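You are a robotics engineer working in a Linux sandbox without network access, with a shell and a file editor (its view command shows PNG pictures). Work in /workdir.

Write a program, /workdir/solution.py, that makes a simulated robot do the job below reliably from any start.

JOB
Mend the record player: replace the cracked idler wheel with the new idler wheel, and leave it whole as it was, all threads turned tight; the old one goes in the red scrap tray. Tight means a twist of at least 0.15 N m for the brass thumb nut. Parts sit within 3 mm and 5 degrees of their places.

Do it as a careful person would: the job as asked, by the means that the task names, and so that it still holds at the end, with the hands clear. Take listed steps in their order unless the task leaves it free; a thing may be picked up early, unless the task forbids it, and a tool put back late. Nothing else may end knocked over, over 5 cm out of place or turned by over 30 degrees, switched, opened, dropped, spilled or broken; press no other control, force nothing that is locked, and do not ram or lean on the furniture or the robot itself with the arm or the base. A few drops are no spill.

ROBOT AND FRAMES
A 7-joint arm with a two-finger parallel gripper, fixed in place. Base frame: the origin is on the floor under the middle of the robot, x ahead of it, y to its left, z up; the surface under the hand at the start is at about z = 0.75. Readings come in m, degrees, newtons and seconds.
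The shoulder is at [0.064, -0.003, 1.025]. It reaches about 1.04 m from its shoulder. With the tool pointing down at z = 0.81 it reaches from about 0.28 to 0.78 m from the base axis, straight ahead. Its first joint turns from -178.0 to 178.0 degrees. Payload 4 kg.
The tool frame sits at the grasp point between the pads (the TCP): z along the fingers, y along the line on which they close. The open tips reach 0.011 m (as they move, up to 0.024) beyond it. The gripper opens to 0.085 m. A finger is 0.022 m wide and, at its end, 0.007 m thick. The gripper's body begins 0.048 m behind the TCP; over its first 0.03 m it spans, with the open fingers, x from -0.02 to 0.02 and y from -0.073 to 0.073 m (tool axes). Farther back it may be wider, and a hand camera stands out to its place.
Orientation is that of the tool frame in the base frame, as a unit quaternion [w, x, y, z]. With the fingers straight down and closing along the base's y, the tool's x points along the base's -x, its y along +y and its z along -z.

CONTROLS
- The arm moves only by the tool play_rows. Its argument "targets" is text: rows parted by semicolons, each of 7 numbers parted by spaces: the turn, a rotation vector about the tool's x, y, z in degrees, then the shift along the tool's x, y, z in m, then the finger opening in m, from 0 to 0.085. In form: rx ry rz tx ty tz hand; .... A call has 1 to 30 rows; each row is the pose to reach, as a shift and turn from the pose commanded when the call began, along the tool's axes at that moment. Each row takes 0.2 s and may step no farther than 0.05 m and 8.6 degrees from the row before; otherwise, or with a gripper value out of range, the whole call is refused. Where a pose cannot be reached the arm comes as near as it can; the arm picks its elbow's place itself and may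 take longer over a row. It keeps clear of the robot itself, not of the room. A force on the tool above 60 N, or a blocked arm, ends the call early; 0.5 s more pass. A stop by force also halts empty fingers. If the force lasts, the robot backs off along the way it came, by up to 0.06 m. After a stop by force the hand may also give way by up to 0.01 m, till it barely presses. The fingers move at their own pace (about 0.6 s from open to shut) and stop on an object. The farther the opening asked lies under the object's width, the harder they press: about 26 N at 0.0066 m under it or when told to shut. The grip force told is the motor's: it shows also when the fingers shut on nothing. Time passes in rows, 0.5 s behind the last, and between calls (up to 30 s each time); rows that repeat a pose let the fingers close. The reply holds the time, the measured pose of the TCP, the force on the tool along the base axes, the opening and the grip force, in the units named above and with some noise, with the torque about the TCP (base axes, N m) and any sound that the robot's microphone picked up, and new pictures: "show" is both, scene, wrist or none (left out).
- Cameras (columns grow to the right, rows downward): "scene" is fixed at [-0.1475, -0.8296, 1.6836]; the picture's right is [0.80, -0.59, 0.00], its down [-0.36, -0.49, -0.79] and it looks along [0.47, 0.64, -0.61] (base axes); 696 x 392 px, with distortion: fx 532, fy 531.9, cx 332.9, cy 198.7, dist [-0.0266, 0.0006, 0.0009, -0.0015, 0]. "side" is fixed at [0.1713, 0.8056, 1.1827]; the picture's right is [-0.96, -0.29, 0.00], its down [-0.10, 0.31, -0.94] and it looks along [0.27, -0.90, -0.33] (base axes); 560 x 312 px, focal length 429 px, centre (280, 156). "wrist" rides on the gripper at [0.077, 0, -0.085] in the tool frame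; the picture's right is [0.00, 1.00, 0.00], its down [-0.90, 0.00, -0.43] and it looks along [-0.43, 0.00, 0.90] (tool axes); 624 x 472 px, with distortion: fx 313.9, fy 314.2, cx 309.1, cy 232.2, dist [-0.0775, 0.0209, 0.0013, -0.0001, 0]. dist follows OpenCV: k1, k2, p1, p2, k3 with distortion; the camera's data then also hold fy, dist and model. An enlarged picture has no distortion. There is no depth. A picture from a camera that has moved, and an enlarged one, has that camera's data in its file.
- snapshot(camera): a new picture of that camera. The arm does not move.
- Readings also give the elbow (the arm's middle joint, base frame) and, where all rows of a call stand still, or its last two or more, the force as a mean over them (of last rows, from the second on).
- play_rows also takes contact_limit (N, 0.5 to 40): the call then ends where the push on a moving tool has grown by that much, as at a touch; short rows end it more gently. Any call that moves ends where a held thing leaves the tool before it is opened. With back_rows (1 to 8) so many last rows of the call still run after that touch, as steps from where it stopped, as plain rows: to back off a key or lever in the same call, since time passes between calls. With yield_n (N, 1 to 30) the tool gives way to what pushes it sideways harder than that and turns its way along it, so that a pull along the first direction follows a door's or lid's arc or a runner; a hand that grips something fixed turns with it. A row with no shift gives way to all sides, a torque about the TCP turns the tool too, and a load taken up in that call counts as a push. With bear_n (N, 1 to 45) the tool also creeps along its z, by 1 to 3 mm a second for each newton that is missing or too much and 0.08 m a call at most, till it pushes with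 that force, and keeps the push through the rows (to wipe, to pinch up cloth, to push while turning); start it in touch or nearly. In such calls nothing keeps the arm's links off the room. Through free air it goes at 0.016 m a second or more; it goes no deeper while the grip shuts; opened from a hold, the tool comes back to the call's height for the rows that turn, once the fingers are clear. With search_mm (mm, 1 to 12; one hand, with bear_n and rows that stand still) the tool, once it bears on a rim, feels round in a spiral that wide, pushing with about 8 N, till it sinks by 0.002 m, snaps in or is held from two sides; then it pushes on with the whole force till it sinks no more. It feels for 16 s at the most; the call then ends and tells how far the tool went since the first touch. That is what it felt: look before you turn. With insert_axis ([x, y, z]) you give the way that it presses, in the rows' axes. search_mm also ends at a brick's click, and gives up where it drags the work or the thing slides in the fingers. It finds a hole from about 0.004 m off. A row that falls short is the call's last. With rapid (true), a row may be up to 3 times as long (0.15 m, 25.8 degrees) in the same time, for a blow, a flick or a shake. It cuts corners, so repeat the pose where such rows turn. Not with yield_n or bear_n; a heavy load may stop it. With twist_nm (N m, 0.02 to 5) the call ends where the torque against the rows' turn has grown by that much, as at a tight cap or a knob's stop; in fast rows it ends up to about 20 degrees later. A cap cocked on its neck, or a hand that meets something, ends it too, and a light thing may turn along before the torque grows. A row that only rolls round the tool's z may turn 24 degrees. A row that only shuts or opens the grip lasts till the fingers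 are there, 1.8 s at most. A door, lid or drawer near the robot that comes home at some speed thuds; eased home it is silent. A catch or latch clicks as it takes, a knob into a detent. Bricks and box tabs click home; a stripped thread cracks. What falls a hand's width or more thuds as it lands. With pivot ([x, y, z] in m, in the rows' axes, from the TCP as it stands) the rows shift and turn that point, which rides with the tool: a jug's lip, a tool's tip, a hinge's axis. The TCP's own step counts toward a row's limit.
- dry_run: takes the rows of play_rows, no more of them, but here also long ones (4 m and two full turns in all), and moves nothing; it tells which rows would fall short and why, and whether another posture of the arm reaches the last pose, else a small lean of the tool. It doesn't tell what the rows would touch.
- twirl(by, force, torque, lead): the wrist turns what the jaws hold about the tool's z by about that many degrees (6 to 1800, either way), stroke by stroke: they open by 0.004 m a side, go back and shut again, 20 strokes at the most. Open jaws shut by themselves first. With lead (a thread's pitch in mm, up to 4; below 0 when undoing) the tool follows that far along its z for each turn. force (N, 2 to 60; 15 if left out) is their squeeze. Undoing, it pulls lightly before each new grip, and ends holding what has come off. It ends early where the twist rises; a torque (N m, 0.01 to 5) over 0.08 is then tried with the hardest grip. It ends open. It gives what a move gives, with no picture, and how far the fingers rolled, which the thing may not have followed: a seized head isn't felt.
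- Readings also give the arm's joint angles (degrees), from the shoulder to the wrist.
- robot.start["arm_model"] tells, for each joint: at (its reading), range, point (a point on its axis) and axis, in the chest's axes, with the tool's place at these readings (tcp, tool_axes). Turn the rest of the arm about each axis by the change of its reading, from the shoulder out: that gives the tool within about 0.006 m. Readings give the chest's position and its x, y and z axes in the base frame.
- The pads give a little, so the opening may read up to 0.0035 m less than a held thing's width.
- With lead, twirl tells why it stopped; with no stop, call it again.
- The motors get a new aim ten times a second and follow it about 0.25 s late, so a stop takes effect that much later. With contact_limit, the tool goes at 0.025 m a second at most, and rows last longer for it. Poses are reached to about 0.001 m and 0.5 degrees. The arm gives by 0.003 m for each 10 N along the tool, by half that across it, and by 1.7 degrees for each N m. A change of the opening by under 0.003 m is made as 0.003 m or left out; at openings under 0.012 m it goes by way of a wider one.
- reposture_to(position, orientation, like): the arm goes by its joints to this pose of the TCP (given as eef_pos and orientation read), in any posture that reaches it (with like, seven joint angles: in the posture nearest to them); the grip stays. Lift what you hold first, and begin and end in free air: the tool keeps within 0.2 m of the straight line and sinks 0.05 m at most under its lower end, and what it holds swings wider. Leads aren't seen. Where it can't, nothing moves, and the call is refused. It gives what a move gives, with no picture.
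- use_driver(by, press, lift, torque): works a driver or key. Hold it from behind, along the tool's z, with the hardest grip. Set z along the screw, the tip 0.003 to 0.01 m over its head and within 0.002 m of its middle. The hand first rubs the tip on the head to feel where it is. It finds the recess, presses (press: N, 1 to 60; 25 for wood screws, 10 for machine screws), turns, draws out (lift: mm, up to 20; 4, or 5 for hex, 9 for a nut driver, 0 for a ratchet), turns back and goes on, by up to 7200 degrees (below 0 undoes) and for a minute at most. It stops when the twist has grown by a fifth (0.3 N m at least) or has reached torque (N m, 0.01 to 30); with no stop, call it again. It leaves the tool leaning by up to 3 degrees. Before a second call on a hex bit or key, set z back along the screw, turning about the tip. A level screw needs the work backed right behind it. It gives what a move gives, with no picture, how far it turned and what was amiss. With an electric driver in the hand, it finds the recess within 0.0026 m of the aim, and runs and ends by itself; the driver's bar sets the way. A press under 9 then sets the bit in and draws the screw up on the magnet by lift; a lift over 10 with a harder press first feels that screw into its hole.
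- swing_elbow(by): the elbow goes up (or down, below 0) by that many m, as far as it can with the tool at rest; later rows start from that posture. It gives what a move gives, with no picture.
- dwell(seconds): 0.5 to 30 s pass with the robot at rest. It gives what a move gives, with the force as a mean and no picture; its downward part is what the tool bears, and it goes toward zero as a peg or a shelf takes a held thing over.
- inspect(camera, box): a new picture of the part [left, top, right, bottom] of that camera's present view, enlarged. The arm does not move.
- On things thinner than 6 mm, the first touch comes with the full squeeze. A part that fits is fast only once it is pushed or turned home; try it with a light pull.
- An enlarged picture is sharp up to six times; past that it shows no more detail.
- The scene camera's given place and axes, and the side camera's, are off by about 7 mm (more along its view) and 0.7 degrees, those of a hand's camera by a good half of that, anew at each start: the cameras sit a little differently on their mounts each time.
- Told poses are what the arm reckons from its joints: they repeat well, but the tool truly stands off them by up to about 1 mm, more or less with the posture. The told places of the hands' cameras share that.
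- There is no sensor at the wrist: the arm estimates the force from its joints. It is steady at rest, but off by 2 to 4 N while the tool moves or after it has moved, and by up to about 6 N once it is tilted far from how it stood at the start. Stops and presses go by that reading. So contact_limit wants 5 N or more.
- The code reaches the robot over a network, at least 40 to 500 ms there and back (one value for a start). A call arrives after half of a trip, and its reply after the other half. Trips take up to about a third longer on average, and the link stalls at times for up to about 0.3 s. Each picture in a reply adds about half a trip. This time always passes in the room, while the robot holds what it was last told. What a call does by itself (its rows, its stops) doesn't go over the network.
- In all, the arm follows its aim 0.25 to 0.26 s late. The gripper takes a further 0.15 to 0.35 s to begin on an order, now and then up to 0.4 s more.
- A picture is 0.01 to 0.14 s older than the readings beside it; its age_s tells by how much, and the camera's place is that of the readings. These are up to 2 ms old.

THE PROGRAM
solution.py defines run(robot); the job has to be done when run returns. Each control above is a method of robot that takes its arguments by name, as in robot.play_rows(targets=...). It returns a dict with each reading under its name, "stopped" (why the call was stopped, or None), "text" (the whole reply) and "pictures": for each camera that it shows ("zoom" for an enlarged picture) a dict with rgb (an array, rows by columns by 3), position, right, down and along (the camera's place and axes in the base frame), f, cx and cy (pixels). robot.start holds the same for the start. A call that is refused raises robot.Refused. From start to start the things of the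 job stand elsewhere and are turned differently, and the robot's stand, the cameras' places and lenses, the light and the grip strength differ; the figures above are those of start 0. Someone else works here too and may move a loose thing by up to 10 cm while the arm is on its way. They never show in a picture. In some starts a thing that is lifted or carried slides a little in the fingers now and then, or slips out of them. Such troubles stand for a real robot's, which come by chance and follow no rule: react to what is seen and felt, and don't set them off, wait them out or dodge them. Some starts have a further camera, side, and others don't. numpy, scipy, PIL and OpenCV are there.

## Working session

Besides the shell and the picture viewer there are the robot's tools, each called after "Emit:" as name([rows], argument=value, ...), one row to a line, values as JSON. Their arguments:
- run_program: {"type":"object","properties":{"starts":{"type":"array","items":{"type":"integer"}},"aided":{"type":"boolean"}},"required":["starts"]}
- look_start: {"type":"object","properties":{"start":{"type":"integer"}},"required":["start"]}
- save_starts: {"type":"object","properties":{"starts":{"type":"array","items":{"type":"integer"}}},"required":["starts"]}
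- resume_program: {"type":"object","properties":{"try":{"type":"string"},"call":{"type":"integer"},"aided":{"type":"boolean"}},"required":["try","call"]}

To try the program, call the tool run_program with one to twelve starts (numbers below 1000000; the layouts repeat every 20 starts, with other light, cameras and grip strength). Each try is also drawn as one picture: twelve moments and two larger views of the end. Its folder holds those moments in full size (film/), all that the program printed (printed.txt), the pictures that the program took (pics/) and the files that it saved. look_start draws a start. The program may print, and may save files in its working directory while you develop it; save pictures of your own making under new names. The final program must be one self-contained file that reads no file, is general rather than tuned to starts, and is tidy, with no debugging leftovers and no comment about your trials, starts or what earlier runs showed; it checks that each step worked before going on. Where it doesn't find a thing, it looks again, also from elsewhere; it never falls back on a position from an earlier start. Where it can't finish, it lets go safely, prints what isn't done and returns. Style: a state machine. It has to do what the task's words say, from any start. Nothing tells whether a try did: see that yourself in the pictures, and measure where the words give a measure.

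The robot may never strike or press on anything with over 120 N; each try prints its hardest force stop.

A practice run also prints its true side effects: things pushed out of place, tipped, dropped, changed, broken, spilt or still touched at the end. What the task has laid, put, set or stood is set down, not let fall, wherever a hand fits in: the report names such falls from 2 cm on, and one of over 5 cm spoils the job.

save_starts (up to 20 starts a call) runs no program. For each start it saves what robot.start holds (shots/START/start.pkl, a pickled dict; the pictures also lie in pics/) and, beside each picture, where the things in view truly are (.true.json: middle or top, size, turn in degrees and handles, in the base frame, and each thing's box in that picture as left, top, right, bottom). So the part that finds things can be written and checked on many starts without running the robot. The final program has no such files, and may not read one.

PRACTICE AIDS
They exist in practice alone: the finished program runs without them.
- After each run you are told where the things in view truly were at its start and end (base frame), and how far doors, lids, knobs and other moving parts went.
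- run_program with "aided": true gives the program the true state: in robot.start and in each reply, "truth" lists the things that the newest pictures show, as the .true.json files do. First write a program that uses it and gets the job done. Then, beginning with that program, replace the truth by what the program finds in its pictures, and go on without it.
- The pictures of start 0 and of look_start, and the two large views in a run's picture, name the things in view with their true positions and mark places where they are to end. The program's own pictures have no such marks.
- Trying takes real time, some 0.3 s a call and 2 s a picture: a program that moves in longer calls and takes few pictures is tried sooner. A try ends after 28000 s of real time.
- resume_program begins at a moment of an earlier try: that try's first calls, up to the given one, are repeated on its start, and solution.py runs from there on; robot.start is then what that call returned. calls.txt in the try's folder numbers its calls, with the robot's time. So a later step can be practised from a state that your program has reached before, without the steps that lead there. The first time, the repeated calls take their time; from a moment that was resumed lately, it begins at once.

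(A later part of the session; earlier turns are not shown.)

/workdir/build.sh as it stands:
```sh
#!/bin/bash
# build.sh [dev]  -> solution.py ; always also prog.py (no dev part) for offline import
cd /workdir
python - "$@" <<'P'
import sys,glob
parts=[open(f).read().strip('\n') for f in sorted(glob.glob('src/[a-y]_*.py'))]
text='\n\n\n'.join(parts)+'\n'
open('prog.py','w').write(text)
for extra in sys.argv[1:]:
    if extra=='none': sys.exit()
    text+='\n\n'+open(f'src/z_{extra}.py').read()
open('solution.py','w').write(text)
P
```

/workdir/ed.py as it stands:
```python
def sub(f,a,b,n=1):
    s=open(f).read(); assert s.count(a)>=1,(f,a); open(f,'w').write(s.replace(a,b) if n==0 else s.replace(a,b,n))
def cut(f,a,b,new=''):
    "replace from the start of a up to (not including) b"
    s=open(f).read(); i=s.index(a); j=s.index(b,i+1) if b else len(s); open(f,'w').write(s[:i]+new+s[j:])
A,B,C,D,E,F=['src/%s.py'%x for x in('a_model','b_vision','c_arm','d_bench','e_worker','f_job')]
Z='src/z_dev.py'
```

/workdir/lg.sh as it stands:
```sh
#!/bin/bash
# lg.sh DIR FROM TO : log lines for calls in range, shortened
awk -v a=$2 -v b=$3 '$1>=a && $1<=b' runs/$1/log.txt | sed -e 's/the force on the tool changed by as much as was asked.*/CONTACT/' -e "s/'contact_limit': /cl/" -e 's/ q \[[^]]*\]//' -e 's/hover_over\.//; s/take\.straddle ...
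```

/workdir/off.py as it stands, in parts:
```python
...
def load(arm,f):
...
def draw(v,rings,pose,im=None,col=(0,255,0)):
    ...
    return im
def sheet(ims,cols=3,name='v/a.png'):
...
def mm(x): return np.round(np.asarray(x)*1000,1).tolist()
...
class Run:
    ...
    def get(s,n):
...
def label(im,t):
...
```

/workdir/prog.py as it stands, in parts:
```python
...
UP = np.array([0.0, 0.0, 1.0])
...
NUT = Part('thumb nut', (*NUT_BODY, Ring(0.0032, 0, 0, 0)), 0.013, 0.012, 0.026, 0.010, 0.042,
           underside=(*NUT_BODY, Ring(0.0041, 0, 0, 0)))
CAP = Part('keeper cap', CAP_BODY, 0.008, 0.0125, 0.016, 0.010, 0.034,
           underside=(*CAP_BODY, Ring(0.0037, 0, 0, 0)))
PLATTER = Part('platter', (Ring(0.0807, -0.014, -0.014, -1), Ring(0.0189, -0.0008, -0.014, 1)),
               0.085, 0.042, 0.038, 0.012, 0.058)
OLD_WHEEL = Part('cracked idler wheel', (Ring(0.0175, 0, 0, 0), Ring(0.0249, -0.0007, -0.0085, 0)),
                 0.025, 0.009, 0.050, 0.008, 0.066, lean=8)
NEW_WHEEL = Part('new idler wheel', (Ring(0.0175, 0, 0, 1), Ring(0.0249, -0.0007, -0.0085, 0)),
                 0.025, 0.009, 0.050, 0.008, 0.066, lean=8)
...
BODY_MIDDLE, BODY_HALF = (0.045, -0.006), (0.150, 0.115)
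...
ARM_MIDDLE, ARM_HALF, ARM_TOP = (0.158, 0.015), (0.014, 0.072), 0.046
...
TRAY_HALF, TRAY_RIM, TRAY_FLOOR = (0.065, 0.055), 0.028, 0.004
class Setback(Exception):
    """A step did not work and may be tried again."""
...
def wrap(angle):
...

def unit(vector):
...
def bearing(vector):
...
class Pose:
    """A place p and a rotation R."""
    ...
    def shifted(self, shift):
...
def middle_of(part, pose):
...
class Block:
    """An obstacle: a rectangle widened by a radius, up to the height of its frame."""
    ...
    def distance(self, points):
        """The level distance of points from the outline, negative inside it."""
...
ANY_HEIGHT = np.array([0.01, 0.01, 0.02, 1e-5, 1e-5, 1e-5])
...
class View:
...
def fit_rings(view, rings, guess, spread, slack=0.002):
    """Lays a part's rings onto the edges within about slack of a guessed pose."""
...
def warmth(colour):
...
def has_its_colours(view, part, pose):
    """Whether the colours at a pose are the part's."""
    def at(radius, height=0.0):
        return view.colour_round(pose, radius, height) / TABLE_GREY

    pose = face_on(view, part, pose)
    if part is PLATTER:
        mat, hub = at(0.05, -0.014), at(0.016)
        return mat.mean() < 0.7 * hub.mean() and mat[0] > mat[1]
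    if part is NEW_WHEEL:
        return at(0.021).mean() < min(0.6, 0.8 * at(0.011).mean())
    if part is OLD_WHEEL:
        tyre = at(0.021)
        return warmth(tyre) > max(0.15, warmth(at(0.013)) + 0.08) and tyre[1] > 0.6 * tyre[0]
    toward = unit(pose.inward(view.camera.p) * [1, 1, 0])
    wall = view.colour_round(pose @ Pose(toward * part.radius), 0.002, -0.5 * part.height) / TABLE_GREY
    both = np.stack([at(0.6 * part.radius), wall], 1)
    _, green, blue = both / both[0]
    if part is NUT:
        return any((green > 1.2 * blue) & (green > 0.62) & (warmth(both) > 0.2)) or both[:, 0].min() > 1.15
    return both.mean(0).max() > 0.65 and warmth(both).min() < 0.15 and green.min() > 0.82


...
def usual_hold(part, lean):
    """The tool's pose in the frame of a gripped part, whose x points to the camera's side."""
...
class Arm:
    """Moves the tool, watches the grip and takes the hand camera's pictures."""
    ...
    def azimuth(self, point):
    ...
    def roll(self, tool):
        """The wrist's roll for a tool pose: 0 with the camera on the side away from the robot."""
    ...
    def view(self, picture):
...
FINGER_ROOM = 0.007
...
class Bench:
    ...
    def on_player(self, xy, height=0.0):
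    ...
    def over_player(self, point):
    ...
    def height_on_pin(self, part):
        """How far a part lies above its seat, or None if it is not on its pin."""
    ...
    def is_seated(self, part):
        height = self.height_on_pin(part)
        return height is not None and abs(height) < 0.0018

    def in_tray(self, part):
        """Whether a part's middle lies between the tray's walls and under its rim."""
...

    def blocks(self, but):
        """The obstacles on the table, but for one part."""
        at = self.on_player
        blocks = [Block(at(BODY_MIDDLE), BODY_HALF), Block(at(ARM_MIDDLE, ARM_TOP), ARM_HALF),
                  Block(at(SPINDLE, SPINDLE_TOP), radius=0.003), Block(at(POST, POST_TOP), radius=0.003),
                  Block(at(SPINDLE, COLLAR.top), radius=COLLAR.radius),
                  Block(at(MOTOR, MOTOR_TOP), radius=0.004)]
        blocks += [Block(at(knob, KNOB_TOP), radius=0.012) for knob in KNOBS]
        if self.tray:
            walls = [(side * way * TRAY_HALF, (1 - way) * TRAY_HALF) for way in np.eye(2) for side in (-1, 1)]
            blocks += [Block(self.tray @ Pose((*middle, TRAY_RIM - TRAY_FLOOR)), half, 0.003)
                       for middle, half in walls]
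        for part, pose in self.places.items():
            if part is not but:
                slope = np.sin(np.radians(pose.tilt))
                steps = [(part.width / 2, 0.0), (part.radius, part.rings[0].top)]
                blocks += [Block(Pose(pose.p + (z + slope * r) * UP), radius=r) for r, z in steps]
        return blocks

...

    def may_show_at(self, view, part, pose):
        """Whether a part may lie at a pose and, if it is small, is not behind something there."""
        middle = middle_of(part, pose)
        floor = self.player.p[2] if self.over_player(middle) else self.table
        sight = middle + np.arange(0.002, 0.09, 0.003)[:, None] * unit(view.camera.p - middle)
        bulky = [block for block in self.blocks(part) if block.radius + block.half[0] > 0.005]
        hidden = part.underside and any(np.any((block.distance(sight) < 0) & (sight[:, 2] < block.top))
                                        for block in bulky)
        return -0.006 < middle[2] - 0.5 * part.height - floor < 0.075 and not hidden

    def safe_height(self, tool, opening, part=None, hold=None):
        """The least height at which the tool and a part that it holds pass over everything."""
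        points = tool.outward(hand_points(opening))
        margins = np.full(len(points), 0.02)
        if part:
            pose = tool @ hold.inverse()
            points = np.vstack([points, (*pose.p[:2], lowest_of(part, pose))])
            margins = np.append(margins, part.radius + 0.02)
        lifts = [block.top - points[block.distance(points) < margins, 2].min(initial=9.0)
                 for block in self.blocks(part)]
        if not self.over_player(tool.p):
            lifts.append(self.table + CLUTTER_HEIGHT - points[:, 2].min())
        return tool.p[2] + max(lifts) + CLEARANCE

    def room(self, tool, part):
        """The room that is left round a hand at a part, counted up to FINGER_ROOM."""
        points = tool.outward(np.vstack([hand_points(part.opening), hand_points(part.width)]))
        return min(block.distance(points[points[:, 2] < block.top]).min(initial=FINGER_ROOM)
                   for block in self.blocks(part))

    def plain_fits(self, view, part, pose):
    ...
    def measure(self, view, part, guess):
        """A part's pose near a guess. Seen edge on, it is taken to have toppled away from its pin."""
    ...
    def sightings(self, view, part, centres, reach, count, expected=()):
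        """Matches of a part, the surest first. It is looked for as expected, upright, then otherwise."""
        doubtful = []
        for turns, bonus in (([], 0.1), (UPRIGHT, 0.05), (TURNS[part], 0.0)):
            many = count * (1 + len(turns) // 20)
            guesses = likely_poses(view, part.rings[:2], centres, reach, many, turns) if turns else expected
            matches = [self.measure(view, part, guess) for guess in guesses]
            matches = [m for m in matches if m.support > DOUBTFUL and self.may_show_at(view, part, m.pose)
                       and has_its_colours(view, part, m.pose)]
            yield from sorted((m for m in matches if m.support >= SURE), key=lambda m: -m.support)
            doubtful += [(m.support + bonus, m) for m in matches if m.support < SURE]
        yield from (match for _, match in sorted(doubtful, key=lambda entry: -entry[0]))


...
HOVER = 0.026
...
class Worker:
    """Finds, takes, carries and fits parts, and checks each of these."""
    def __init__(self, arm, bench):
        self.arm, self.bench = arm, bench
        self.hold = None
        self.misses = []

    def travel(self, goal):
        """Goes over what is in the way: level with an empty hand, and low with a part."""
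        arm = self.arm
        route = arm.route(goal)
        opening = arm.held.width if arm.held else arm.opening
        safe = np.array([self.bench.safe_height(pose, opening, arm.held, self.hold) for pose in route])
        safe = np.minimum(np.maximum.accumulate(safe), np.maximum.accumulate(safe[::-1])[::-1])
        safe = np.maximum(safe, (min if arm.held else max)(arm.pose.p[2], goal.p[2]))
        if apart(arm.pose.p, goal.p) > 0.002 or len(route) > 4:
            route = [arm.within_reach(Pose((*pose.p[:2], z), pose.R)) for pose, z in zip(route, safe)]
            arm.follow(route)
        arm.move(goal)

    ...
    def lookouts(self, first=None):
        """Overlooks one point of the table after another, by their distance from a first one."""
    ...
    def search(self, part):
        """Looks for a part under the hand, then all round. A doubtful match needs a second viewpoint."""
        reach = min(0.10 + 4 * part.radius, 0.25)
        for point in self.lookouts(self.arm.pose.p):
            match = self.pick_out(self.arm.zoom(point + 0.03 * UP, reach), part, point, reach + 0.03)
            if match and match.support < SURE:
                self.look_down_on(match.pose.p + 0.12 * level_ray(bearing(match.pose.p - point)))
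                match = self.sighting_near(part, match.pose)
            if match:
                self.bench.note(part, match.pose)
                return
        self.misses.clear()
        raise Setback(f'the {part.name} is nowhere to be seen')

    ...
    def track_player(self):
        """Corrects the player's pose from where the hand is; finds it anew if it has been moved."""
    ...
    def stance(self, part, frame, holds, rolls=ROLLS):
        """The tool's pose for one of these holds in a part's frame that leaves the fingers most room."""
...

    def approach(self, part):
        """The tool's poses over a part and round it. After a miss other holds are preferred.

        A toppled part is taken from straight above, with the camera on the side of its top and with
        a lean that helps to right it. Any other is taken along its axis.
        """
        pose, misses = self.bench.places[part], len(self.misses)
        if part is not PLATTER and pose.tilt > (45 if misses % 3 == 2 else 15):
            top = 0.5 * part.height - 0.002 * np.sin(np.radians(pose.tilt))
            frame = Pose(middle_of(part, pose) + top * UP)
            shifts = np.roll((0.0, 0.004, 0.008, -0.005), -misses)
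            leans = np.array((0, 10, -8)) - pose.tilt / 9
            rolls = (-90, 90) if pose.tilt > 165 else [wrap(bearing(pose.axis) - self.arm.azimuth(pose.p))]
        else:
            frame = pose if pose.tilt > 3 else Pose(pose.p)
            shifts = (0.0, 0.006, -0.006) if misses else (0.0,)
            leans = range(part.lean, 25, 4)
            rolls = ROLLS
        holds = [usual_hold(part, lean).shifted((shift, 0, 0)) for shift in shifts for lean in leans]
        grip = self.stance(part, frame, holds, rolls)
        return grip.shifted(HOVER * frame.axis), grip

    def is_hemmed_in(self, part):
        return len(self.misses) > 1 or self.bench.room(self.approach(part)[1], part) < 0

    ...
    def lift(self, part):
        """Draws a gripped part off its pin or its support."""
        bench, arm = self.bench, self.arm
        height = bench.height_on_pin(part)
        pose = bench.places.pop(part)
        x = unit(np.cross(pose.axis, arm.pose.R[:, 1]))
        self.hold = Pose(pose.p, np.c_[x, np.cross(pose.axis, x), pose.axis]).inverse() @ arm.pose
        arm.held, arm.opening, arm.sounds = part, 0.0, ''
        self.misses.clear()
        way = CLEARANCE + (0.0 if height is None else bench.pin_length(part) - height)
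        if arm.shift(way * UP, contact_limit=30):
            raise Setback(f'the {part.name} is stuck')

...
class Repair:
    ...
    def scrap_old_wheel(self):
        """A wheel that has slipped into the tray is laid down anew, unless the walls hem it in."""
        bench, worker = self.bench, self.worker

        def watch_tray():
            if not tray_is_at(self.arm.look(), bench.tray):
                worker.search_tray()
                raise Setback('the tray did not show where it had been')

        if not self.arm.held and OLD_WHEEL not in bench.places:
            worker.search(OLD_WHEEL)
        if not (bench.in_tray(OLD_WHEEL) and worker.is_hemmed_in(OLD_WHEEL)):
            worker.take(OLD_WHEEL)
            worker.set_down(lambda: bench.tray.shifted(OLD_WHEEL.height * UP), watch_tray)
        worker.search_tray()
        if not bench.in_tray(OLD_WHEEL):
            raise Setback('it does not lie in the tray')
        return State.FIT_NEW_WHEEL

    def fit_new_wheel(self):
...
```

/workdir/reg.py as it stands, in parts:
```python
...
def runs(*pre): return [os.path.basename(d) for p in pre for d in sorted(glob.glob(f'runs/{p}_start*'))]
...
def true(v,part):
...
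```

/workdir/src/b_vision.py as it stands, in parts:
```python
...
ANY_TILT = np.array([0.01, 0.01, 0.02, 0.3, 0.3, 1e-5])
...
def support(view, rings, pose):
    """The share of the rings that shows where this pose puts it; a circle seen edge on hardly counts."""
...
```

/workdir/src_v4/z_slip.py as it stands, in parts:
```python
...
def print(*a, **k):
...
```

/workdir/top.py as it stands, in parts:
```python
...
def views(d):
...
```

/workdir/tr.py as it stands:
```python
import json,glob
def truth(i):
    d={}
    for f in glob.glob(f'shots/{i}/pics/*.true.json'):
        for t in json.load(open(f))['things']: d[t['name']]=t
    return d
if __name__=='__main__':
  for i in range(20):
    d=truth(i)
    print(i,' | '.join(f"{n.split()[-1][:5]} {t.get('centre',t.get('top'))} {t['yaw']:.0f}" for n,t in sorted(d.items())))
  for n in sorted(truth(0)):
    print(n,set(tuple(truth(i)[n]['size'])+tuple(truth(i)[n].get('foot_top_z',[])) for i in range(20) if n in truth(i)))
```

View /workdir/v/a.png

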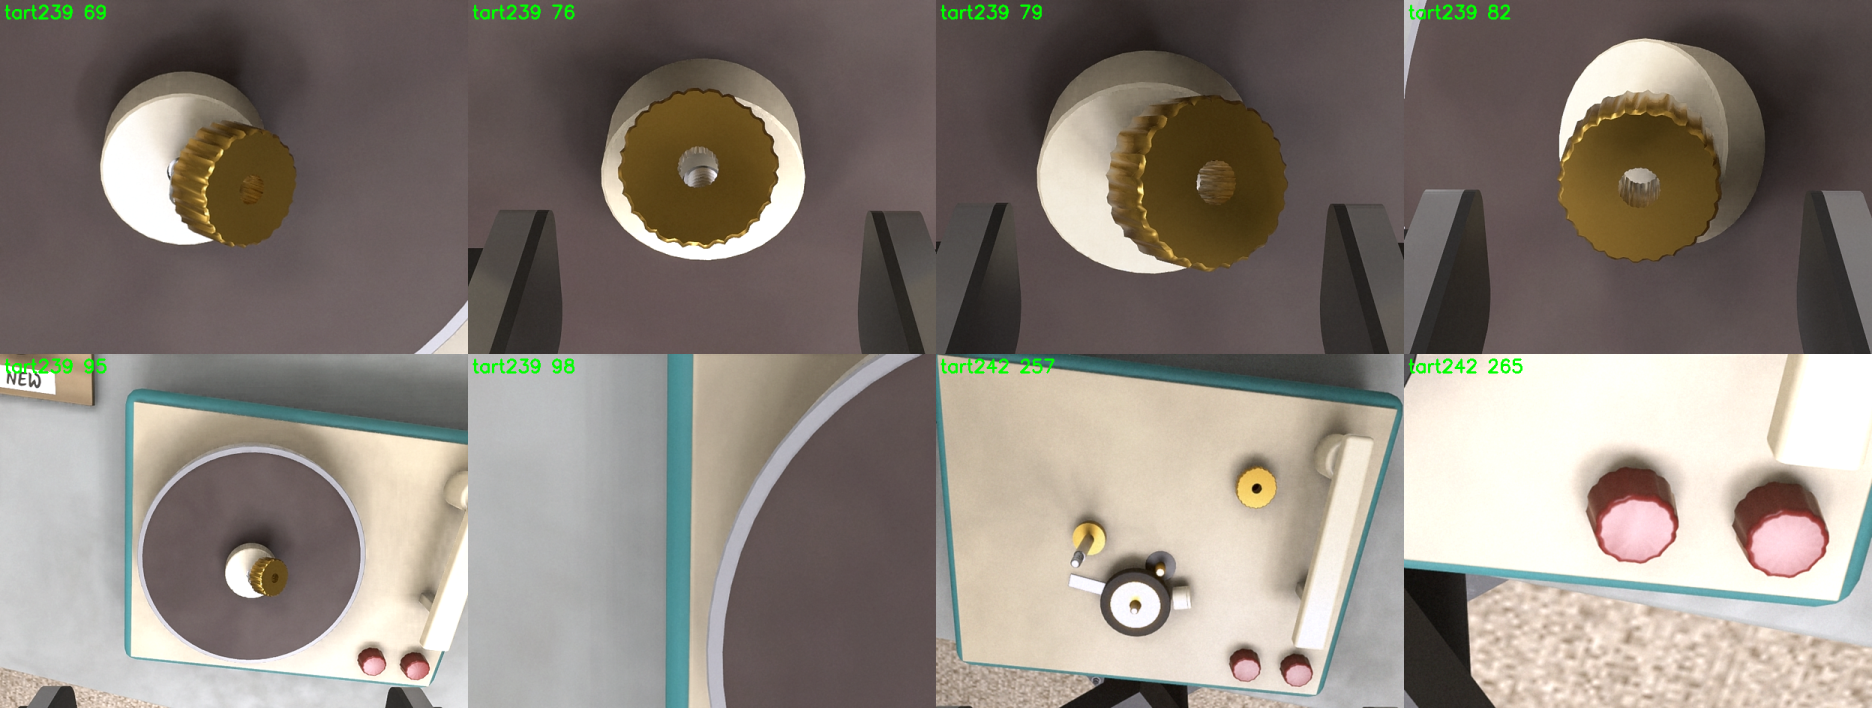

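```bash
cd /workdir; cp -r src src_v5; python - <<'P'
from ed import *
sub(D,"return height is not None and abs(height) < 0.0018","return height is not None and -0.004 < height < 0.0018")
# the tone arm as a block of its own
sub(D,'''    def blocks(self, but):''','''    def tone_arm(self):
        return Block(self.on_player(ARM_MIDDLE, ARM_TOP), ARM_HALF)

    def blocks(self, but):''')
sub(D,"Block(at(BODY_MIDDLE), BODY_HALF), Block(at(ARM_MIDDLE, ARM_TOP), ARM_HALF),","Block(at(BODY_MIDDLE), BODY_HALF), self.tone_arm(),")
cut(D,"    def may_show_at","    def safe_height",'''    def may_show_at(self, view, part, pose):
        """Whether a part may lie at a pose and, if it is small, be neither hidden nor the tone arm."""
        middle = middle_of(part, pose)
        floor = self.player.p[2] if self.over_player(middle) else self.table
        if not -0.006 < middle[2] - 0.5 * part.height - floor < 0.075:
            return False
        if not part.underside:
            return True
        sight = middle + np.arange(0.002, 0.09, 0.003)[:, None] * unit(view.camera.p - middle)
        hidden = any(np.any((block.distance(sight) < 0) & (sight[:, 2] < block.top))
                     for block in self.blocks(part) if block.radius + block.half[0] > 0.005)
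        return not hidden and self.tone_arm().distance(middle) > 0

''')
sub(D,'''            matches = [self.measure(view, part, guess) for guess in guesses]
''','''            matches = [self.measure(view, part, guess) for guess in guesses]
            if part.underside and not turns:
                leaning = [guess for guess in guesses if 15 < guess.tilt < 70]
                matches += [fit_rings(view, part.rings[:2], guess, ANY_HEIGHT) for guess in leaning]
''')
sub(D,'''"""Matches of a part, the surest first. It is looked for as expected, upright, then otherwise."""''','''"""Matches of a part, the surest first. It is looked for as expected, upright, then otherwise.

        A small part that is expected to lean is also fitted with that lean, which does not show face on.
        """''')
sub(B,"        return any((green > 1.2 * blue) & (green > 0.62) & (warmth(both) > 0.2)) or both[:, 0].min() > 1.15",
"""        glaring = both[:, 0].min() > 1.15 and pose.tilt < 30
        return glaring or any((green > 1.2 * blue) & (green > 0.62) & (warmth(both) > 0.2))""")
# search from where the part went missing
sub(E,"        self.misses = []\n","        self.misses = []\n        self.lost_at = None\n")
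sub(E,'''"""Looks for a part under the hand, then all round. A doubtful match needs a second viewpoint."""
        reach = min(0.10 + 4 * part.radius, 0.25)
        for point in self.lookouts(self.arm.pose.p):''','''"""Looks for a part where it was lost, then all round. A doubtful match needs a second viewpoint."""
        reach = min(0.10 + 4 * part.radius, 0.25)
        self.lost_at = self.lost_at or self.arm.pose
        for point in self.lookouts(self.lost_at.p):''')
sub(E,'''        arm.held, arm.opening, arm.sounds = part, 0.0, ''
        self.misses.clear()
''','''        arm.held, arm.opening, arm.sounds = part, 0.0, ''
        self.forget_troubles()
''')
sub(E,'''    def travel(self, goal):''','''    def forget_troubles(self):
        self.misses, self.lost_at = [], None

    def travel(self, goal):''')
sub(E,'''        self.hold = None
        self.misses = []
        self.lost_at = None
''','''        self.hold = None
        self.misses, self.lost_at = [], None
''')
cut(E,"    def approach(self, part):","    def is_hemmed_in",'''    def grip_along_axis(self, part, pose):
        frame = pose if pose.tilt > 3 else Pose(pose.p)
        holds = [usual_hold(part, lean).shifted((shift, 0, 0))
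                 for shift in ((0.0, 0.006, -0.006) if self.misses else (0.0,))
                 for lean in range(part.lean, 25, 4)]
        return self.stance(part, frame, holds), frame.axis

    def grip_from_above(self, part, pose):
        """For a toppled part: with the camera at its top, and with a lean that helps to right it."""
        top = middle_of(part, pose) + (0.5 * part.height - 0.002 * np.sin(np.radians(pose.tilt))) * UP
        holds = [usual_hold(part, lean - pose.tilt / 9).shifted((shift, 0, 0))
                 for shift in np.roll((0.0, 0.004, 0.008, -0.005), -len(self.misses))
                 for lean in (0, 10, -8)]
        rolls = (-90, 90) if pose.tilt > 165 else [wrap(bearing(pose.axis) - self.arm.azimuth(pose.p))]
        return self.stance(part, Pose(top), holds, rolls), UP

    def approach(self, part):
        """The tool's poses over a part, clear of what stands near, and round it. Misses vary them."""
        bench, pose = self.bench, self.bench.places[part]
        toppled = part is not PLATTER and pose.tilt > 15
        grip, way = (self.grip_from_above if toppled else self.grip_along_axis)(part, pose)
        if toppled and pose.tilt < 45 and (len(self.misses) % 3 == 2 or bench.room(grip, part) < 0):
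            grip, way = self.grip_along_axis(part, pose)
        hovers = [grip.shifted(height * way) for height in HOVER + 0.01 * np.arange(6)]
        return next((hover for hover in hovers if bench.room(hover.shifted(-0.005 * UP), part) > 0.003),
                    hovers[-1]), grip

''')
sub(F,'''        if not bench.in_tray(OLD_WHEEL):
            raise Setback('it does not lie in the tray')
''','''        if not bench.in_tray(OLD_WHEEL):
            raise Setback('it does not lie in the tray')
        worker.forget_troubles()
''')
P
./build.sh none; awk 'length>110{print FILENAME": "FNR": "length": "$0}' prog.py; cat > w5.py <<'P'
from reg import *
# hover heights in normal looks + the problem views
r=Run('032_start239')
v,b=r.get(69); c,t=true(v,NUT); g=next(b.sightings(v,NUT,[c+0.005*UP],0.01,8,[])); print(g.support,g.pose.tilt,mm(middle_of(NUT,g.pose)-c)); g=g.pose
for n in (76,79,82):
    v,b=r.get(n); m=next(b.sightings(v,NUT,[g.p],0.01,8,[g])); print(n,round(m.support,2),round(m.pose.tilt),mm(middle_of(NUT,m.pose)-c))
for d in runs('030')[:12]:
    r=Run(d); st=pickle.load(open(f'runs/{d}/start.pkl','rb')); st['pictures']['wrist']['rgb']=np.zeros((472,624,3))
    class R: start=st
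    arm=Arm(R); out=[]
    for m in r.meta:
        if m['tag'].endswith('hover_over.track_player.look') or m['tag'].endswith('watch_tray.look'):
            v,b=r.get(m['n']); w=Worker(arm,b)
            for p in b.places:
                if p in (NUT,CAP) or m['tag'].split('.')[1] in {PLATTER:'remove_platter',OLD_WHEEL:'scrap_old_wheel',NEW_WHEEL:'scrap_old_wheel'}[p]:
                    if p is CAP and b.height_on_pin(PLATTER) is not None: continue
                    h,gr=w.approach(p); e=round(1000*np.linalg.norm(h.p-gr.p))
                    if e!=26: out.append((m['n'],p.name,e))
    print(d,out)
P
python w5.py
```

```text
0.6934510127416227 39.91871054749592 [1.1, 1.7, 3.8]
76 0.7 40 [8.5, -1.5, 13.5]
79 0.92 40 [0.6, -0.1, 0.5]
82 0.84 40 [0.3, 0.2, -0.4]
030_start212 []
030_start213 []
030_start214 []
030_start215 []
030_start216 []
030_start217 []
030_start218 []
030_start219 []
030_start220 []
030_start221 []
030_start223 []
030_start225 []
```

```bash
cd /workdir; cat > w6.py <<'P'
from reg import *
r=Run('032_start239')
v,b=r.get(69); c,t=true(v,NUT); g=next(b.sightings(v,NUT,[c+0.005*UP],0.01,8,[])).pose
v,b=r.get(76); ims=[]
tr=g.shifted(c-middle_of(NUT,g)); ims.append(label(draw(v,NUT.rings,tr),'true %.2f'%support(v,NUT.rings[:2],tr)))
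for name,m in [('as expected',fit_rings(v,NUT.rings[:2],g,ANY_HEIGHT)),('free',fit_rings(v,NUT.rings[:2],g,ANY_TILT)),('first',next(b.sightings(v,NUT,[g.p],0.01,8,[g])))]:
    ims.append(label(draw(v,NUT.rings,m.pose),'%s %.2f'%(name,m.support))); print(name,m.support,m.pose.tilt,mm(middle_of(NUT,m.pose)-c))
sheet(ims,4)
P
python w6.py
```

```text
as expected 0.701370404666274 39.91871055461825 [8.5, -1.5, 13.5]
free 0.6249966920883657 40.81742745373456 [7.4, -1.9, 12.8]
first 0.701370404666274 39.91871055461825 [8.5, -1.5, 13.5]
```

View /workdir/v/a.png

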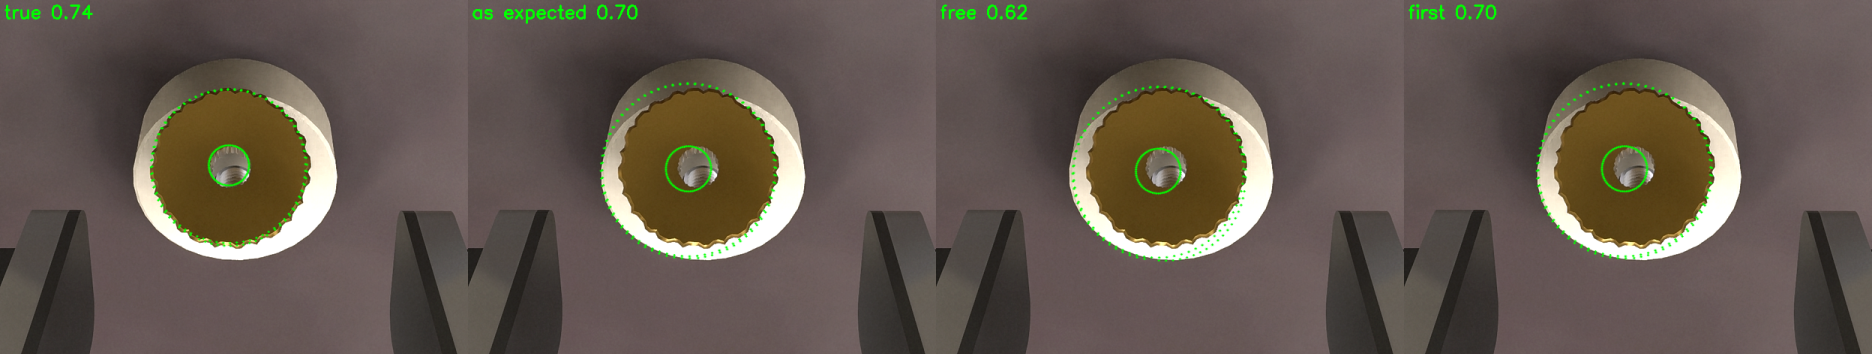

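```bash
cd /workdir; python - <<'P'
from ed import *
sub(D,"fit_rings(view, part.rings[:2], guess, ANY_HEIGHT) for guess in leaning]","fit_rings(view, part.rings[:2], guess, ANY_HEIGHT, 0.001) for guess in leaning]")
P
./build.sh none; python w6.py;  awk 'length>110{print FILENAME": "FNR": "length": "$0}' prog.py; python mkmulti.py 032_start239:65:REMOVE_NUT:REMOVE_PLATTER 032_start242:254:FIT_CAP:FIT_PLATTER 032_start246:180:SCRAP_OLD_WHEEL:FIT_NEW_WHEEL 020_start105:165:SCRAP_OLD_WHEEL:FIT_NEW_WHEEL; ./build.sh dev multi
```

```text
as expected 0.701370404666274 39.91871055461825 [8.5, -1.5, 13.5]
free 0.6249966920883657 40.81742745373456 [7.4, -1.9, 12.8]
first 0.718783101034585 31.692506470302074 [1.7, -1.1, 2.1]
```

Emit:
resume_program(try="032_start239", call=65, aided=true)

```text
start 239: the program ran to its end; ended at 317 s after 20 calls; force stops 0; side effects: none; picture: runs/033_start239/film.png
truly, at the start (base frame, m): portable record player middle [0.339, 0.404, 0.815], turned -35.0 degrees; new idler wheel middle [0.227, 0.668, 0.771], turned -125.0 degrees; record platter middle [0.305, 0.434, 0.846], turned -35.0 degrees; brass thumb nut middle [0.305, 0.434, 0.873], turned -35.0 degrees; red scrap tray top [0.593, 0.27, 0.754], turned -46.0 degrees
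truly, at the end (base frame, m): portable record player middle [0.339, 0.404, 0.815], turned -35.0 degrees; new idler wheel middle [0.227, 0.668, 0.771], turned -125.0 degrees; record platter middle [0.306, 0.434, 0.846], turned -36.0 degrees; brass thumb nut middle [0.42, 0.412, 0.826], turned -78.0 degrees; red scrap tray top [0.593, 0.27, 0.754], turned -46.0 degrees; record player leaflet middle [0.529, 0.623, 0.883], turned -43.0 degrees; red scrap tray middle [0.593, 0.27, 0.764], turned -46.0 degrees; spares board middle [0.227, 0.668, 0.762], turned -35.0 degrees
The record player is mended.
calls 20 sim 317 real 74
```

Emit:
resume_program(try="032_start242", call=254, aided=true)

```text
start 242: the program ran to its end; ended at 667 s after 43 calls; force stops 0; side effects: none; picture: runs/034_start242/film.png
truly, at the start (base frame, m): portable record player middle [0.272, 0.348, 0.815], turned -39.0 degrees; new idler wheel middle [0.237, 0.661, 0.771], turned -135.0 degrees; record platter middle [0.24, 0.381, 0.846], turned -39.0 degrees; brass thumb nut middle [0.24, 0.381, 0.873], turned -39.0 degrees; red scrap tray top [0.617, 0.258, 0.754], turned -47.0 degrees; spares board middle [0.237, 0.661, 0.762], turned -45.0 degrees
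truly, at the end (base frame, m): portable record player middle [0.272, 0.348, 0.815], turned -39.0 degrees; new idler wheel middle [0.241, 0.326, 0.83], turned -153.0 degrees; record platter middle [0.049, 0.538, 0.771], turned -15.0 degrees; white keeper cap middle [0.241, 0.326, 0.841], turned 28.0 degrees; brass thumb nut middle [0.351, 0.35, 0.826], turned -69.0 degrees; cracked idler wheel middle [0.617, 0.258, 0.758], turned -100.0 degrees; red scrap tray top [0.618, 0.258, 0.754], turned -47.0 degrees
The record player is mended.
calls 43 sim 667 real 126
```

Emit:
resume_program(try="032_start246", call=180, aided=true)

```text
start 246: the program ran to its end; ended at 504 s after 26 calls; force stops 0; side effects: none; picture: runs/035_start246/film.png
truly, at the start (base frame, m): portable record player middle [0.368, 0.339, 0.815], turned -45.0 degrees; new idler wheel middle [0.302, 0.674, 0.771], turned -130.0 degrees; record platter middle [0.34, 0.374, 0.846], turned -45.0 degrees; brass thumb nut middle [0.34, 0.374, 0.873], turned -45.0 degrees; red scrap tray top [0.682, 0.254, 0.754], turned -34.0 degrees
truly, at the end (base frame, m): portable record player middle [0.368, 0.339, 0.815], turned -45.0 degrees; new idler wheel middle [0.302, 0.674, 0.771], turned -130.0 degrees; record platter middle [0.165, 0.548, 0.771], turned -26.0 degrees; white keeper cap middle [0.391, 0.287, 0.826], turned -19.0 degrees; brass thumb nut middle [0.447, 0.332, 0.826], turned -141.0 degrees; cracked idler wheel middle [0.623, 0.271, 0.773], turned -69.0 degrees; red scrap tray top [0.674, 0.258, 0.754], turned -33.0 degrees; red scrap tray middle [0.674, 0.258, 0.764], turned -33.0 degrees; record player leaflet middle [0.599, 0.62, 0.883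], turned -45.0 degrees
[10] Could not put the cracked wheel in the scrap tray: the fingers did not close on the cracked idler wheel
[21] Could not put the cracked wheel in the scrap tray: the fingers met something beside the cracked idler wheel
The record player is mended.
calls 26 sim 504 real 103
```

```bash
cd /workdir; ./lg.sh 035_start246 1 26 170 | grep -v "travel\|look_down"; python - <<'P'
from off import *
r=Run('035_start246'); ns=[m['n'] for m in r.meta]; print(ns)
sheet([label(np.clip(r.get(n)[0].rgb[:,:,::-1],0,255).astype(np.uint8).copy(),n) for n in (ns[0],ns[2],ns[3],ns[-1])],4)
P
```

```text
  3  442.8   PICK cracked idler wheel True [(0.94, 42)] [630.5 266.8 774.5] 42 | true [630.0 267.0 773.0] 41
  6  473.1   LOOK cracked idler wheel True [(0.85, 41)] moved [-0.6 0.0 -1.9] tilt 41.0 pin None | err [-0.0 -0.3 -0.4] tilt 41
  7  474.4 str.move 2  [653.5 246.6 806.8] F [2.1, -0.1, 1.1] g 0.0663 0.1  
  8  475.9 str.feel 2 {cl6.0} [639.8 254.6 789.8] F [1.8, -0.1, 3.1] g 0.0667 0.1  
  9  477.3 take.close_on.set_opening.play 1  [638.5 254.6 787.5] F [0.1, 0.7, 1.0] g 0.0 22.7  
 10  478.6 take.close_on.set_opening.play 1  [639.5 255.3 789.9] F [1.2, 2.5, 3.1] g 0.0667 0.2  
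 10  478.6 SETBACK the fingers did not close on the cracked idler wheel
 11  479.8 recover.rise_to.move 3  [638.9 254.7 817.4] F [1.0, 0.8, 0.8] g 0.066 0.1  
 11  479.8 STATE SCRAP_OLD_WHEEL
 14  483.1   LOOK cracked idler wheel False [(0.93, 40)] | err [7.0 -4.3 -0.4] tilt 40
 17  488.7   LOOK cracked idler wheel True [(0.87, 42)] moved [0.4 -0.4 0.2] tilt 41.7 pin None | err [0.1 -0.3 -0.6] tilt 40
 18  493.2 str.move 19  [631.5 265.6 815.9] F [1.2, 0.7, -0.6] g 0.066 0.0  
 19  495.1 str.feel 2 {cl6.0} [631.9 265.9 795.8] F [0.7, 1.2, 1.3] g 0.0663 0.2 stopped in row 2: CONTACT
 20  495.9 str.feel 1  [631.9 265.9 795.7] F [0.3, 1.2, 3.0] g 0.0663 1.3  
 21  496.6 str.feel 1  [631.9 265.8 795.9] F [0.9, 1.1, 1.2] g 0.0663 0.6  
 21  496.6 SETBACK the fingers met something beside the cracked idler wheel
 22  497.8 recover.rise_to.move 3  [631.7 265.2 825.7] F [0.1, 1.8, 0.4] g 0.066 0.0  
 22  497.8 STATE SCRAP_OLD_WHEEL
 26  504.0 rise_to.move 2  [689.0 256.8 1070.5] F [1.1, 0.3, 0.1] g 0.0853 0.1  
[2, 3, 6, 14, 17, 25]
```

View /workdir/v/a.png

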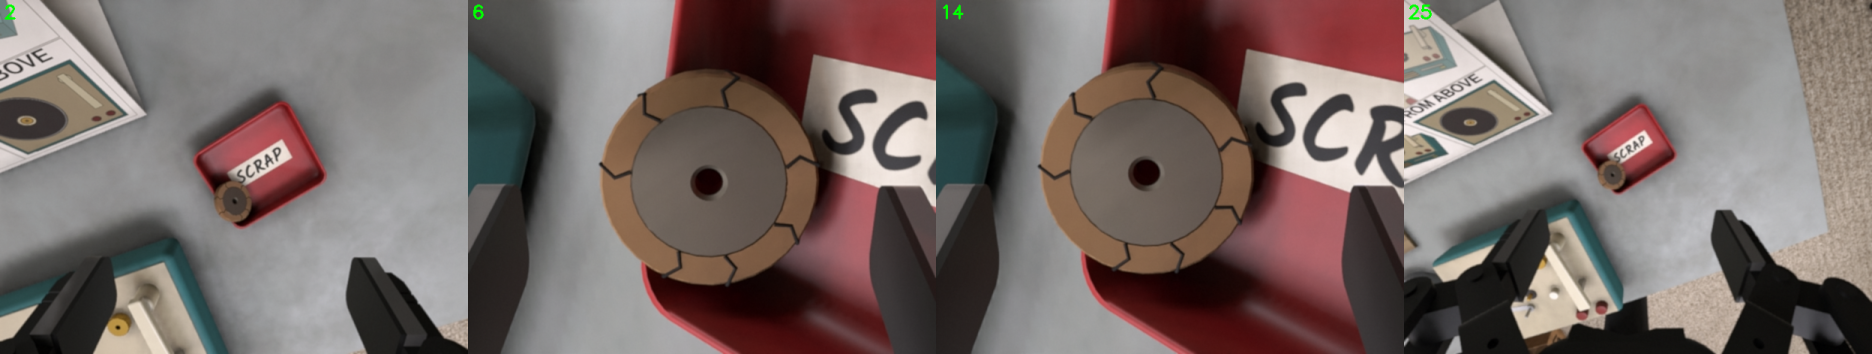

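```bash
cd /workdir; python - <<'P'
from ed import *
sub(D,'''        return min(block.distance(points[points[:, 2] < block.top]).min(initial=FINGER_ROOM)
                   for block in self.blocks(part))
''','''        floor = Block(Pose((0, 0, self.table + TRAY_FLOOR * self.in_tray(part) - 0.002)), radius=2.0)
        return min(block.distance(points[points[:, 2] < block.top]).min(initial=FINGER_ROOM)
                   for block in self.blocks(part) + [floor])
''')
P
./build.sh dev multi; python w5.py | tail -12 | tr '\n' ' '
```

```text
030_start212 [] 030_start213 [] 030_start214 [] 030_start215 [] 030_start216 [] 030_start217 [] 030_start218 [] 030_start219 [] 030_start220 [] 030_start221 [] 030_start223 [] 030_start225 [] 
```

Emit:
resume_program(try="032_start246", call=180, aided=true)

```text
start 246: the program ran to its end; ended at 491 s after 23 calls; force stops 0; side effects: none; picture: runs/036_start246/film.png
truly, at the start (base frame, m): portable record player middle [0.368, 0.339, 0.815], turned -45.0 degrees; new idler wheel middle [0.302, 0.674, 0.771], turned -130.0 degrees; record platter middle [0.34, 0.374, 0.846], turned -45.0 degrees; brass thumb nut middle [0.34, 0.374, 0.873], turned -45.0 degrees; red scrap tray top [0.682, 0.254, 0.754], turned -34.0 degrees
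truly, at the end (base frame, m): portable record player middle [0.368, 0.339, 0.815], turned -45.0 degrees; new idler wheel middle [0.302, 0.674, 0.771], turned -130.0 degrees; record platter middle [0.165, 0.548, 0.771], turned -26.0 degrees; white keeper cap middle [0.391, 0.287, 0.826], turned -19.0 degrees; brass thumb nut middle [0.447, 0.332, 0.826], turned -141.0 degrees; cracked idler wheel middle [0.682, 0.255, 0.758], turned -79.0 degrees; red scrap tray top [0.682, 0.254, 0.754], turned -34.0 degrees; red scrap tray middle [0.682, 0.254, 0.764], turned -34.0 degrees; record player leaflet middle [0.599, 0.62, 0.883], turned -45.0 degrees
The record player is mended.
calls 23 sim 491 real 97
```

Emit:
resume_program(try="020_start105", call=165, aided=true)

```text
start 105: the program ran to its end; ended at 465 s after 23 calls; force stops 0; side effects: none; picture: runs/037_start105/film.png
truly, at the start (base frame, m): portable record player middle [0.485, -0.067, 0.815], turned -85.0 degrees; new idler wheel middle [0.589, 0.2, 0.771], turned 175.0 degrees; record platter middle [0.486, -0.022, 0.846], turned -85.0 degrees; brass thumb nut middle [0.486, -0.022, 0.873], turned -85.0 degrees; red scrap tray top [0.591, -0.364, 0.754], turned -95.0 degrees; record player leaflet middle [0.76, -0.06, 0.883], turned -90.0 degrees; red scrap tray middle [0.591, -0.364, 0.764], turned -95.0 degrees; spares board middle [0.589, 0.2, 0.762], turned -95.0 degrees
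truly, at the end (base frame, m): portable record player middle [0.485, -0.068, 0.815], turned -84.0 degrees; new idler wheel middle [0.589, 0.2, 0.771], turned 175.0 degrees; record platter middle [0.418, 0.224, 0.771], turned -50.0 degrees; white keeper cap middle [0.47, -0.122, 0.826], turned -82.0 degrees; brass thumb nut middle [0.542, -0.124, 0.826], turned -9.0 degrees; cracked idler wheel middle [0.591, -0.363, 0.758], turned 0.0 degrees; red scrap tray top [0.591, -0.364, 0.754], turned -95.0 degrees; red scrap tray middle [0.591, -0.364, 0.764], turned -95.0 degrees; record player leaflet middle [0.76, -0.06, 0.883], turned -90.0 degrees
The record player is mended.
calls 23 sim 465 real 85
```

```bash
cd /workdir; python - <<'P'
import glob,pickle,numpy as np,re
n=0
for d in sorted(glob.glob('runs/0[0-3]*_start*')):
    try: M=pickle.load(open(d+'/views.pkl','rb'))
    except: continue
    if len(M)<30 or not isinstance(M[0],dict) or 'truth' not in M[0]: continue
    n+=1; last={}
    log=open(d+'/log.txt').read()
    for m in M:
        for t in m['truth'] or []:
            if 'centre' not in t: continue
            c=np.array(t['centre']); k=t['name']
            if k in last:
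                c0,n0,tag0,held0=last[k]; j=np.linalg.norm(c-c0)
                fixed=any(w in k for w in('tray','board','portable','leaflet'))
                if fixed and j>0.008 or (not fixed and j>0.012 and abs(c[2]-c0[2])<0.002 and not held0 and not m['held'] and np.linalg.norm(m['tool'][0]-c)>0.0 and not re.search(r'^ *(%s) .*\blift\b'%'|'.join(map(str,range(n0,m['n']))),log,re.M)):
                    print(d[5:],k,round(1000*j),n0,tag0.split('.')[:2],'->',m['n'],m['tag'].split('.')[:2])
            last[k]=(c,m['n'],m['tag'],m['held'])
    for l in re.findall(r'.*SETBACK.*left the fingers',log): print(d[5:],l.strip())
print(n)
P
```

```text
011_start0 253  515.7 SETBACK the keeper cap left the fingers
011_start15 186  453.8 SETBACK the platter left the fingers
014_start11 179  447.1 SETBACK the thumb nut left the fingers
014_start3 155  419.9 SETBACK the keeper cap left the fingers
014_start4 73  293.6 SETBACK the platter left the fingers
014_start7 record platter 83 154 ['fit_cap', 'leave_seated'] -> 157 ['fit_platter', 'slide_on']
016_start13 63  277.8 SETBACK the thumb nut left the fingers
016_start13 85  320.8 SETBACK the thumb nut left the fingers
016_start13 106  363.0 SETBACK the thumb nut left the fingers
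016_start13 133  396.9 SETBACK the platter left the fingers
016_start14 60  275.7 SETBACK the thumb nut left the fingers
016_start14 81  317.5 SETBACK the thumb nut left the fingers
016_start14 103  359.4 SETBACK the thumb nut left the fingers
016_start14 153  424.8 SETBACK the keeper cap left the fingers
016_start14 172  447.8 SETBACK the keeper cap left the fingers
016_start14 191  472.0 SETBACK the keeper cap left the fingers
016_start14 225  514.7 SETBACK the cracked idler wheel left the fingers
016_start14 247  545.4 SETBACK the new idler wheel left the fingers
016_start14 284  594.4 SETBACK the keeper cap left the fingers
016_start15 62  277.9 SETBACK the thumb nut left the fingers
016_start15 85  324.4 SETBACK the thumb nut left the fingers
016_start15 123  399.3 SETBACK the thumb nut left the fingers
016_start15 172  473.6 SETBACK the keeper cap left the fingers
016_start16 64  290.8 SETBACK the thumb nut left the fingers
016_start16 104  373.2 SETBACK the thumb nut left the fingers
016_start18 58  283.6 SETBACK the thumb nut left the fingers
016_start18 76  323.7 SETBACK the thumb nut left the fingers
016_start18 98  358.8 SETBACK the thumb nut left the fingers
016_start19 63  289.5 SETBACK the thumb nut left the fingers
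016_start19 85  337.2 SETBACK the thumb nut left the fingers
016_start19 107  383.9 SETBACK the thumb nut left the fingers
016_start19 174  495.3 SETBACK the keeper cap left the fingers
016_start5 63  286.4 SETBACK the thumb nut left the fingers
016_start5 85  332.0 SETBACK the thumb nut left the fingers
016_start5 107  377.1 SETBACK the thumb nut left the fingers
016_start5 157  450.4 SETBACK the keeper cap left the fingers
016_start5 176  478.4 SETBACK the keeper cap left the fingers
016_start5 195  506.3 SETBACK the keeper cap left the fingers
016_start5 228  550.8 SETBACK the cracked idler wheel left the fingers
016_start5 265  611.2 SETBACK the new idler wheel left the fingers
016_start5 298  656.1 SETBACK the keeper cap left the fingers
016_start5 317  683.9 SETBACK the keeper cap left the fingers
016_start5 336  711.7 SETBACK the keeper cap left the fingers
016_start7 55  275.8 SETBACK the thumb nut left the fingers
017_start14 79  303.3 SETBACK the thumb nut left the fingers
017_start19 brass thumb nut 28 69 ['remove_nut', 'set_aside'] -> 72 ['remove_nut', 'set_aside']
017_start19 113  415.1 SETBACK the thumb nut left the fingers
017_start19 142  489.2 SETBACK the thumb nut left the fingers
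019_start13 73  292.6 SETBACK the platter left the fingers
019_start15 record platter 78 168 ['fit_cap', 'leave_seated'] -> 171 ['fit_platter', 'slide_on']
019_start15 126  383.4 SETBACK the new idler wheel left the fingers
019_start16 110  360.8 SETBACK the cracked idler wheel left the fingers
020_start100 record platter 98 99 ['remove_platter', 'set_aside'] -> 102 ['remove_platter', 'set_aside']
020_start105 320  641.0 SETBACK the thumb nut left the fingers
020_start106 387  769.1 SETBACK the platter left the fingers
020_start108 record platter 87 332 ['fit_platter', 'slide_on'] -> 335 ['fit_platter', 'slide_on']
020_start110 record platter 83 96 ['remove_platter', 'set_aside'] -> 99 ['remove_platter', 'set_aside']
020_start110 56  272.9 SETBACK the thumb nut left the fingers
020_start110 269  582.9 SETBACK the platter left the fingers
020_start41 record platter 81 258 ['fit_new_wheel', 'slide_on'] -> 261 ['fit_new_wheel', 'slide_on']
020_start41 110  374.1 SETBACK the platter left the fingers
020_start41 182  497.4 SETBACK the keeper cap left the fingers
032_start239 record player leaflet 75 262 ['remove_nut', 'set_aside'] -> 265 ['remove_nut', 'set_aside']
032_start239 record player leaflet 34 277 ['remove_nut', 'set_aside'] -> 280 ['remove_nut', 'set_aside']
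032_start239 record player leaflet 21 455 ['remove_nut', 'set_aside'] -> 458 ['remove_nut', 'set_aside']
032_start239 record player leaflet 10 465 ['remove_nut', 'set_aside'] -> 468 ['remove_nut', 'set_aside']
032_start239 record player leaflet 40 483 ['remove_nut', 'set_aside'] -> 486 ['remove_nut', 'set_aside']
032_start240 317  678.2 SETBACK the platter left the fingers
86
```

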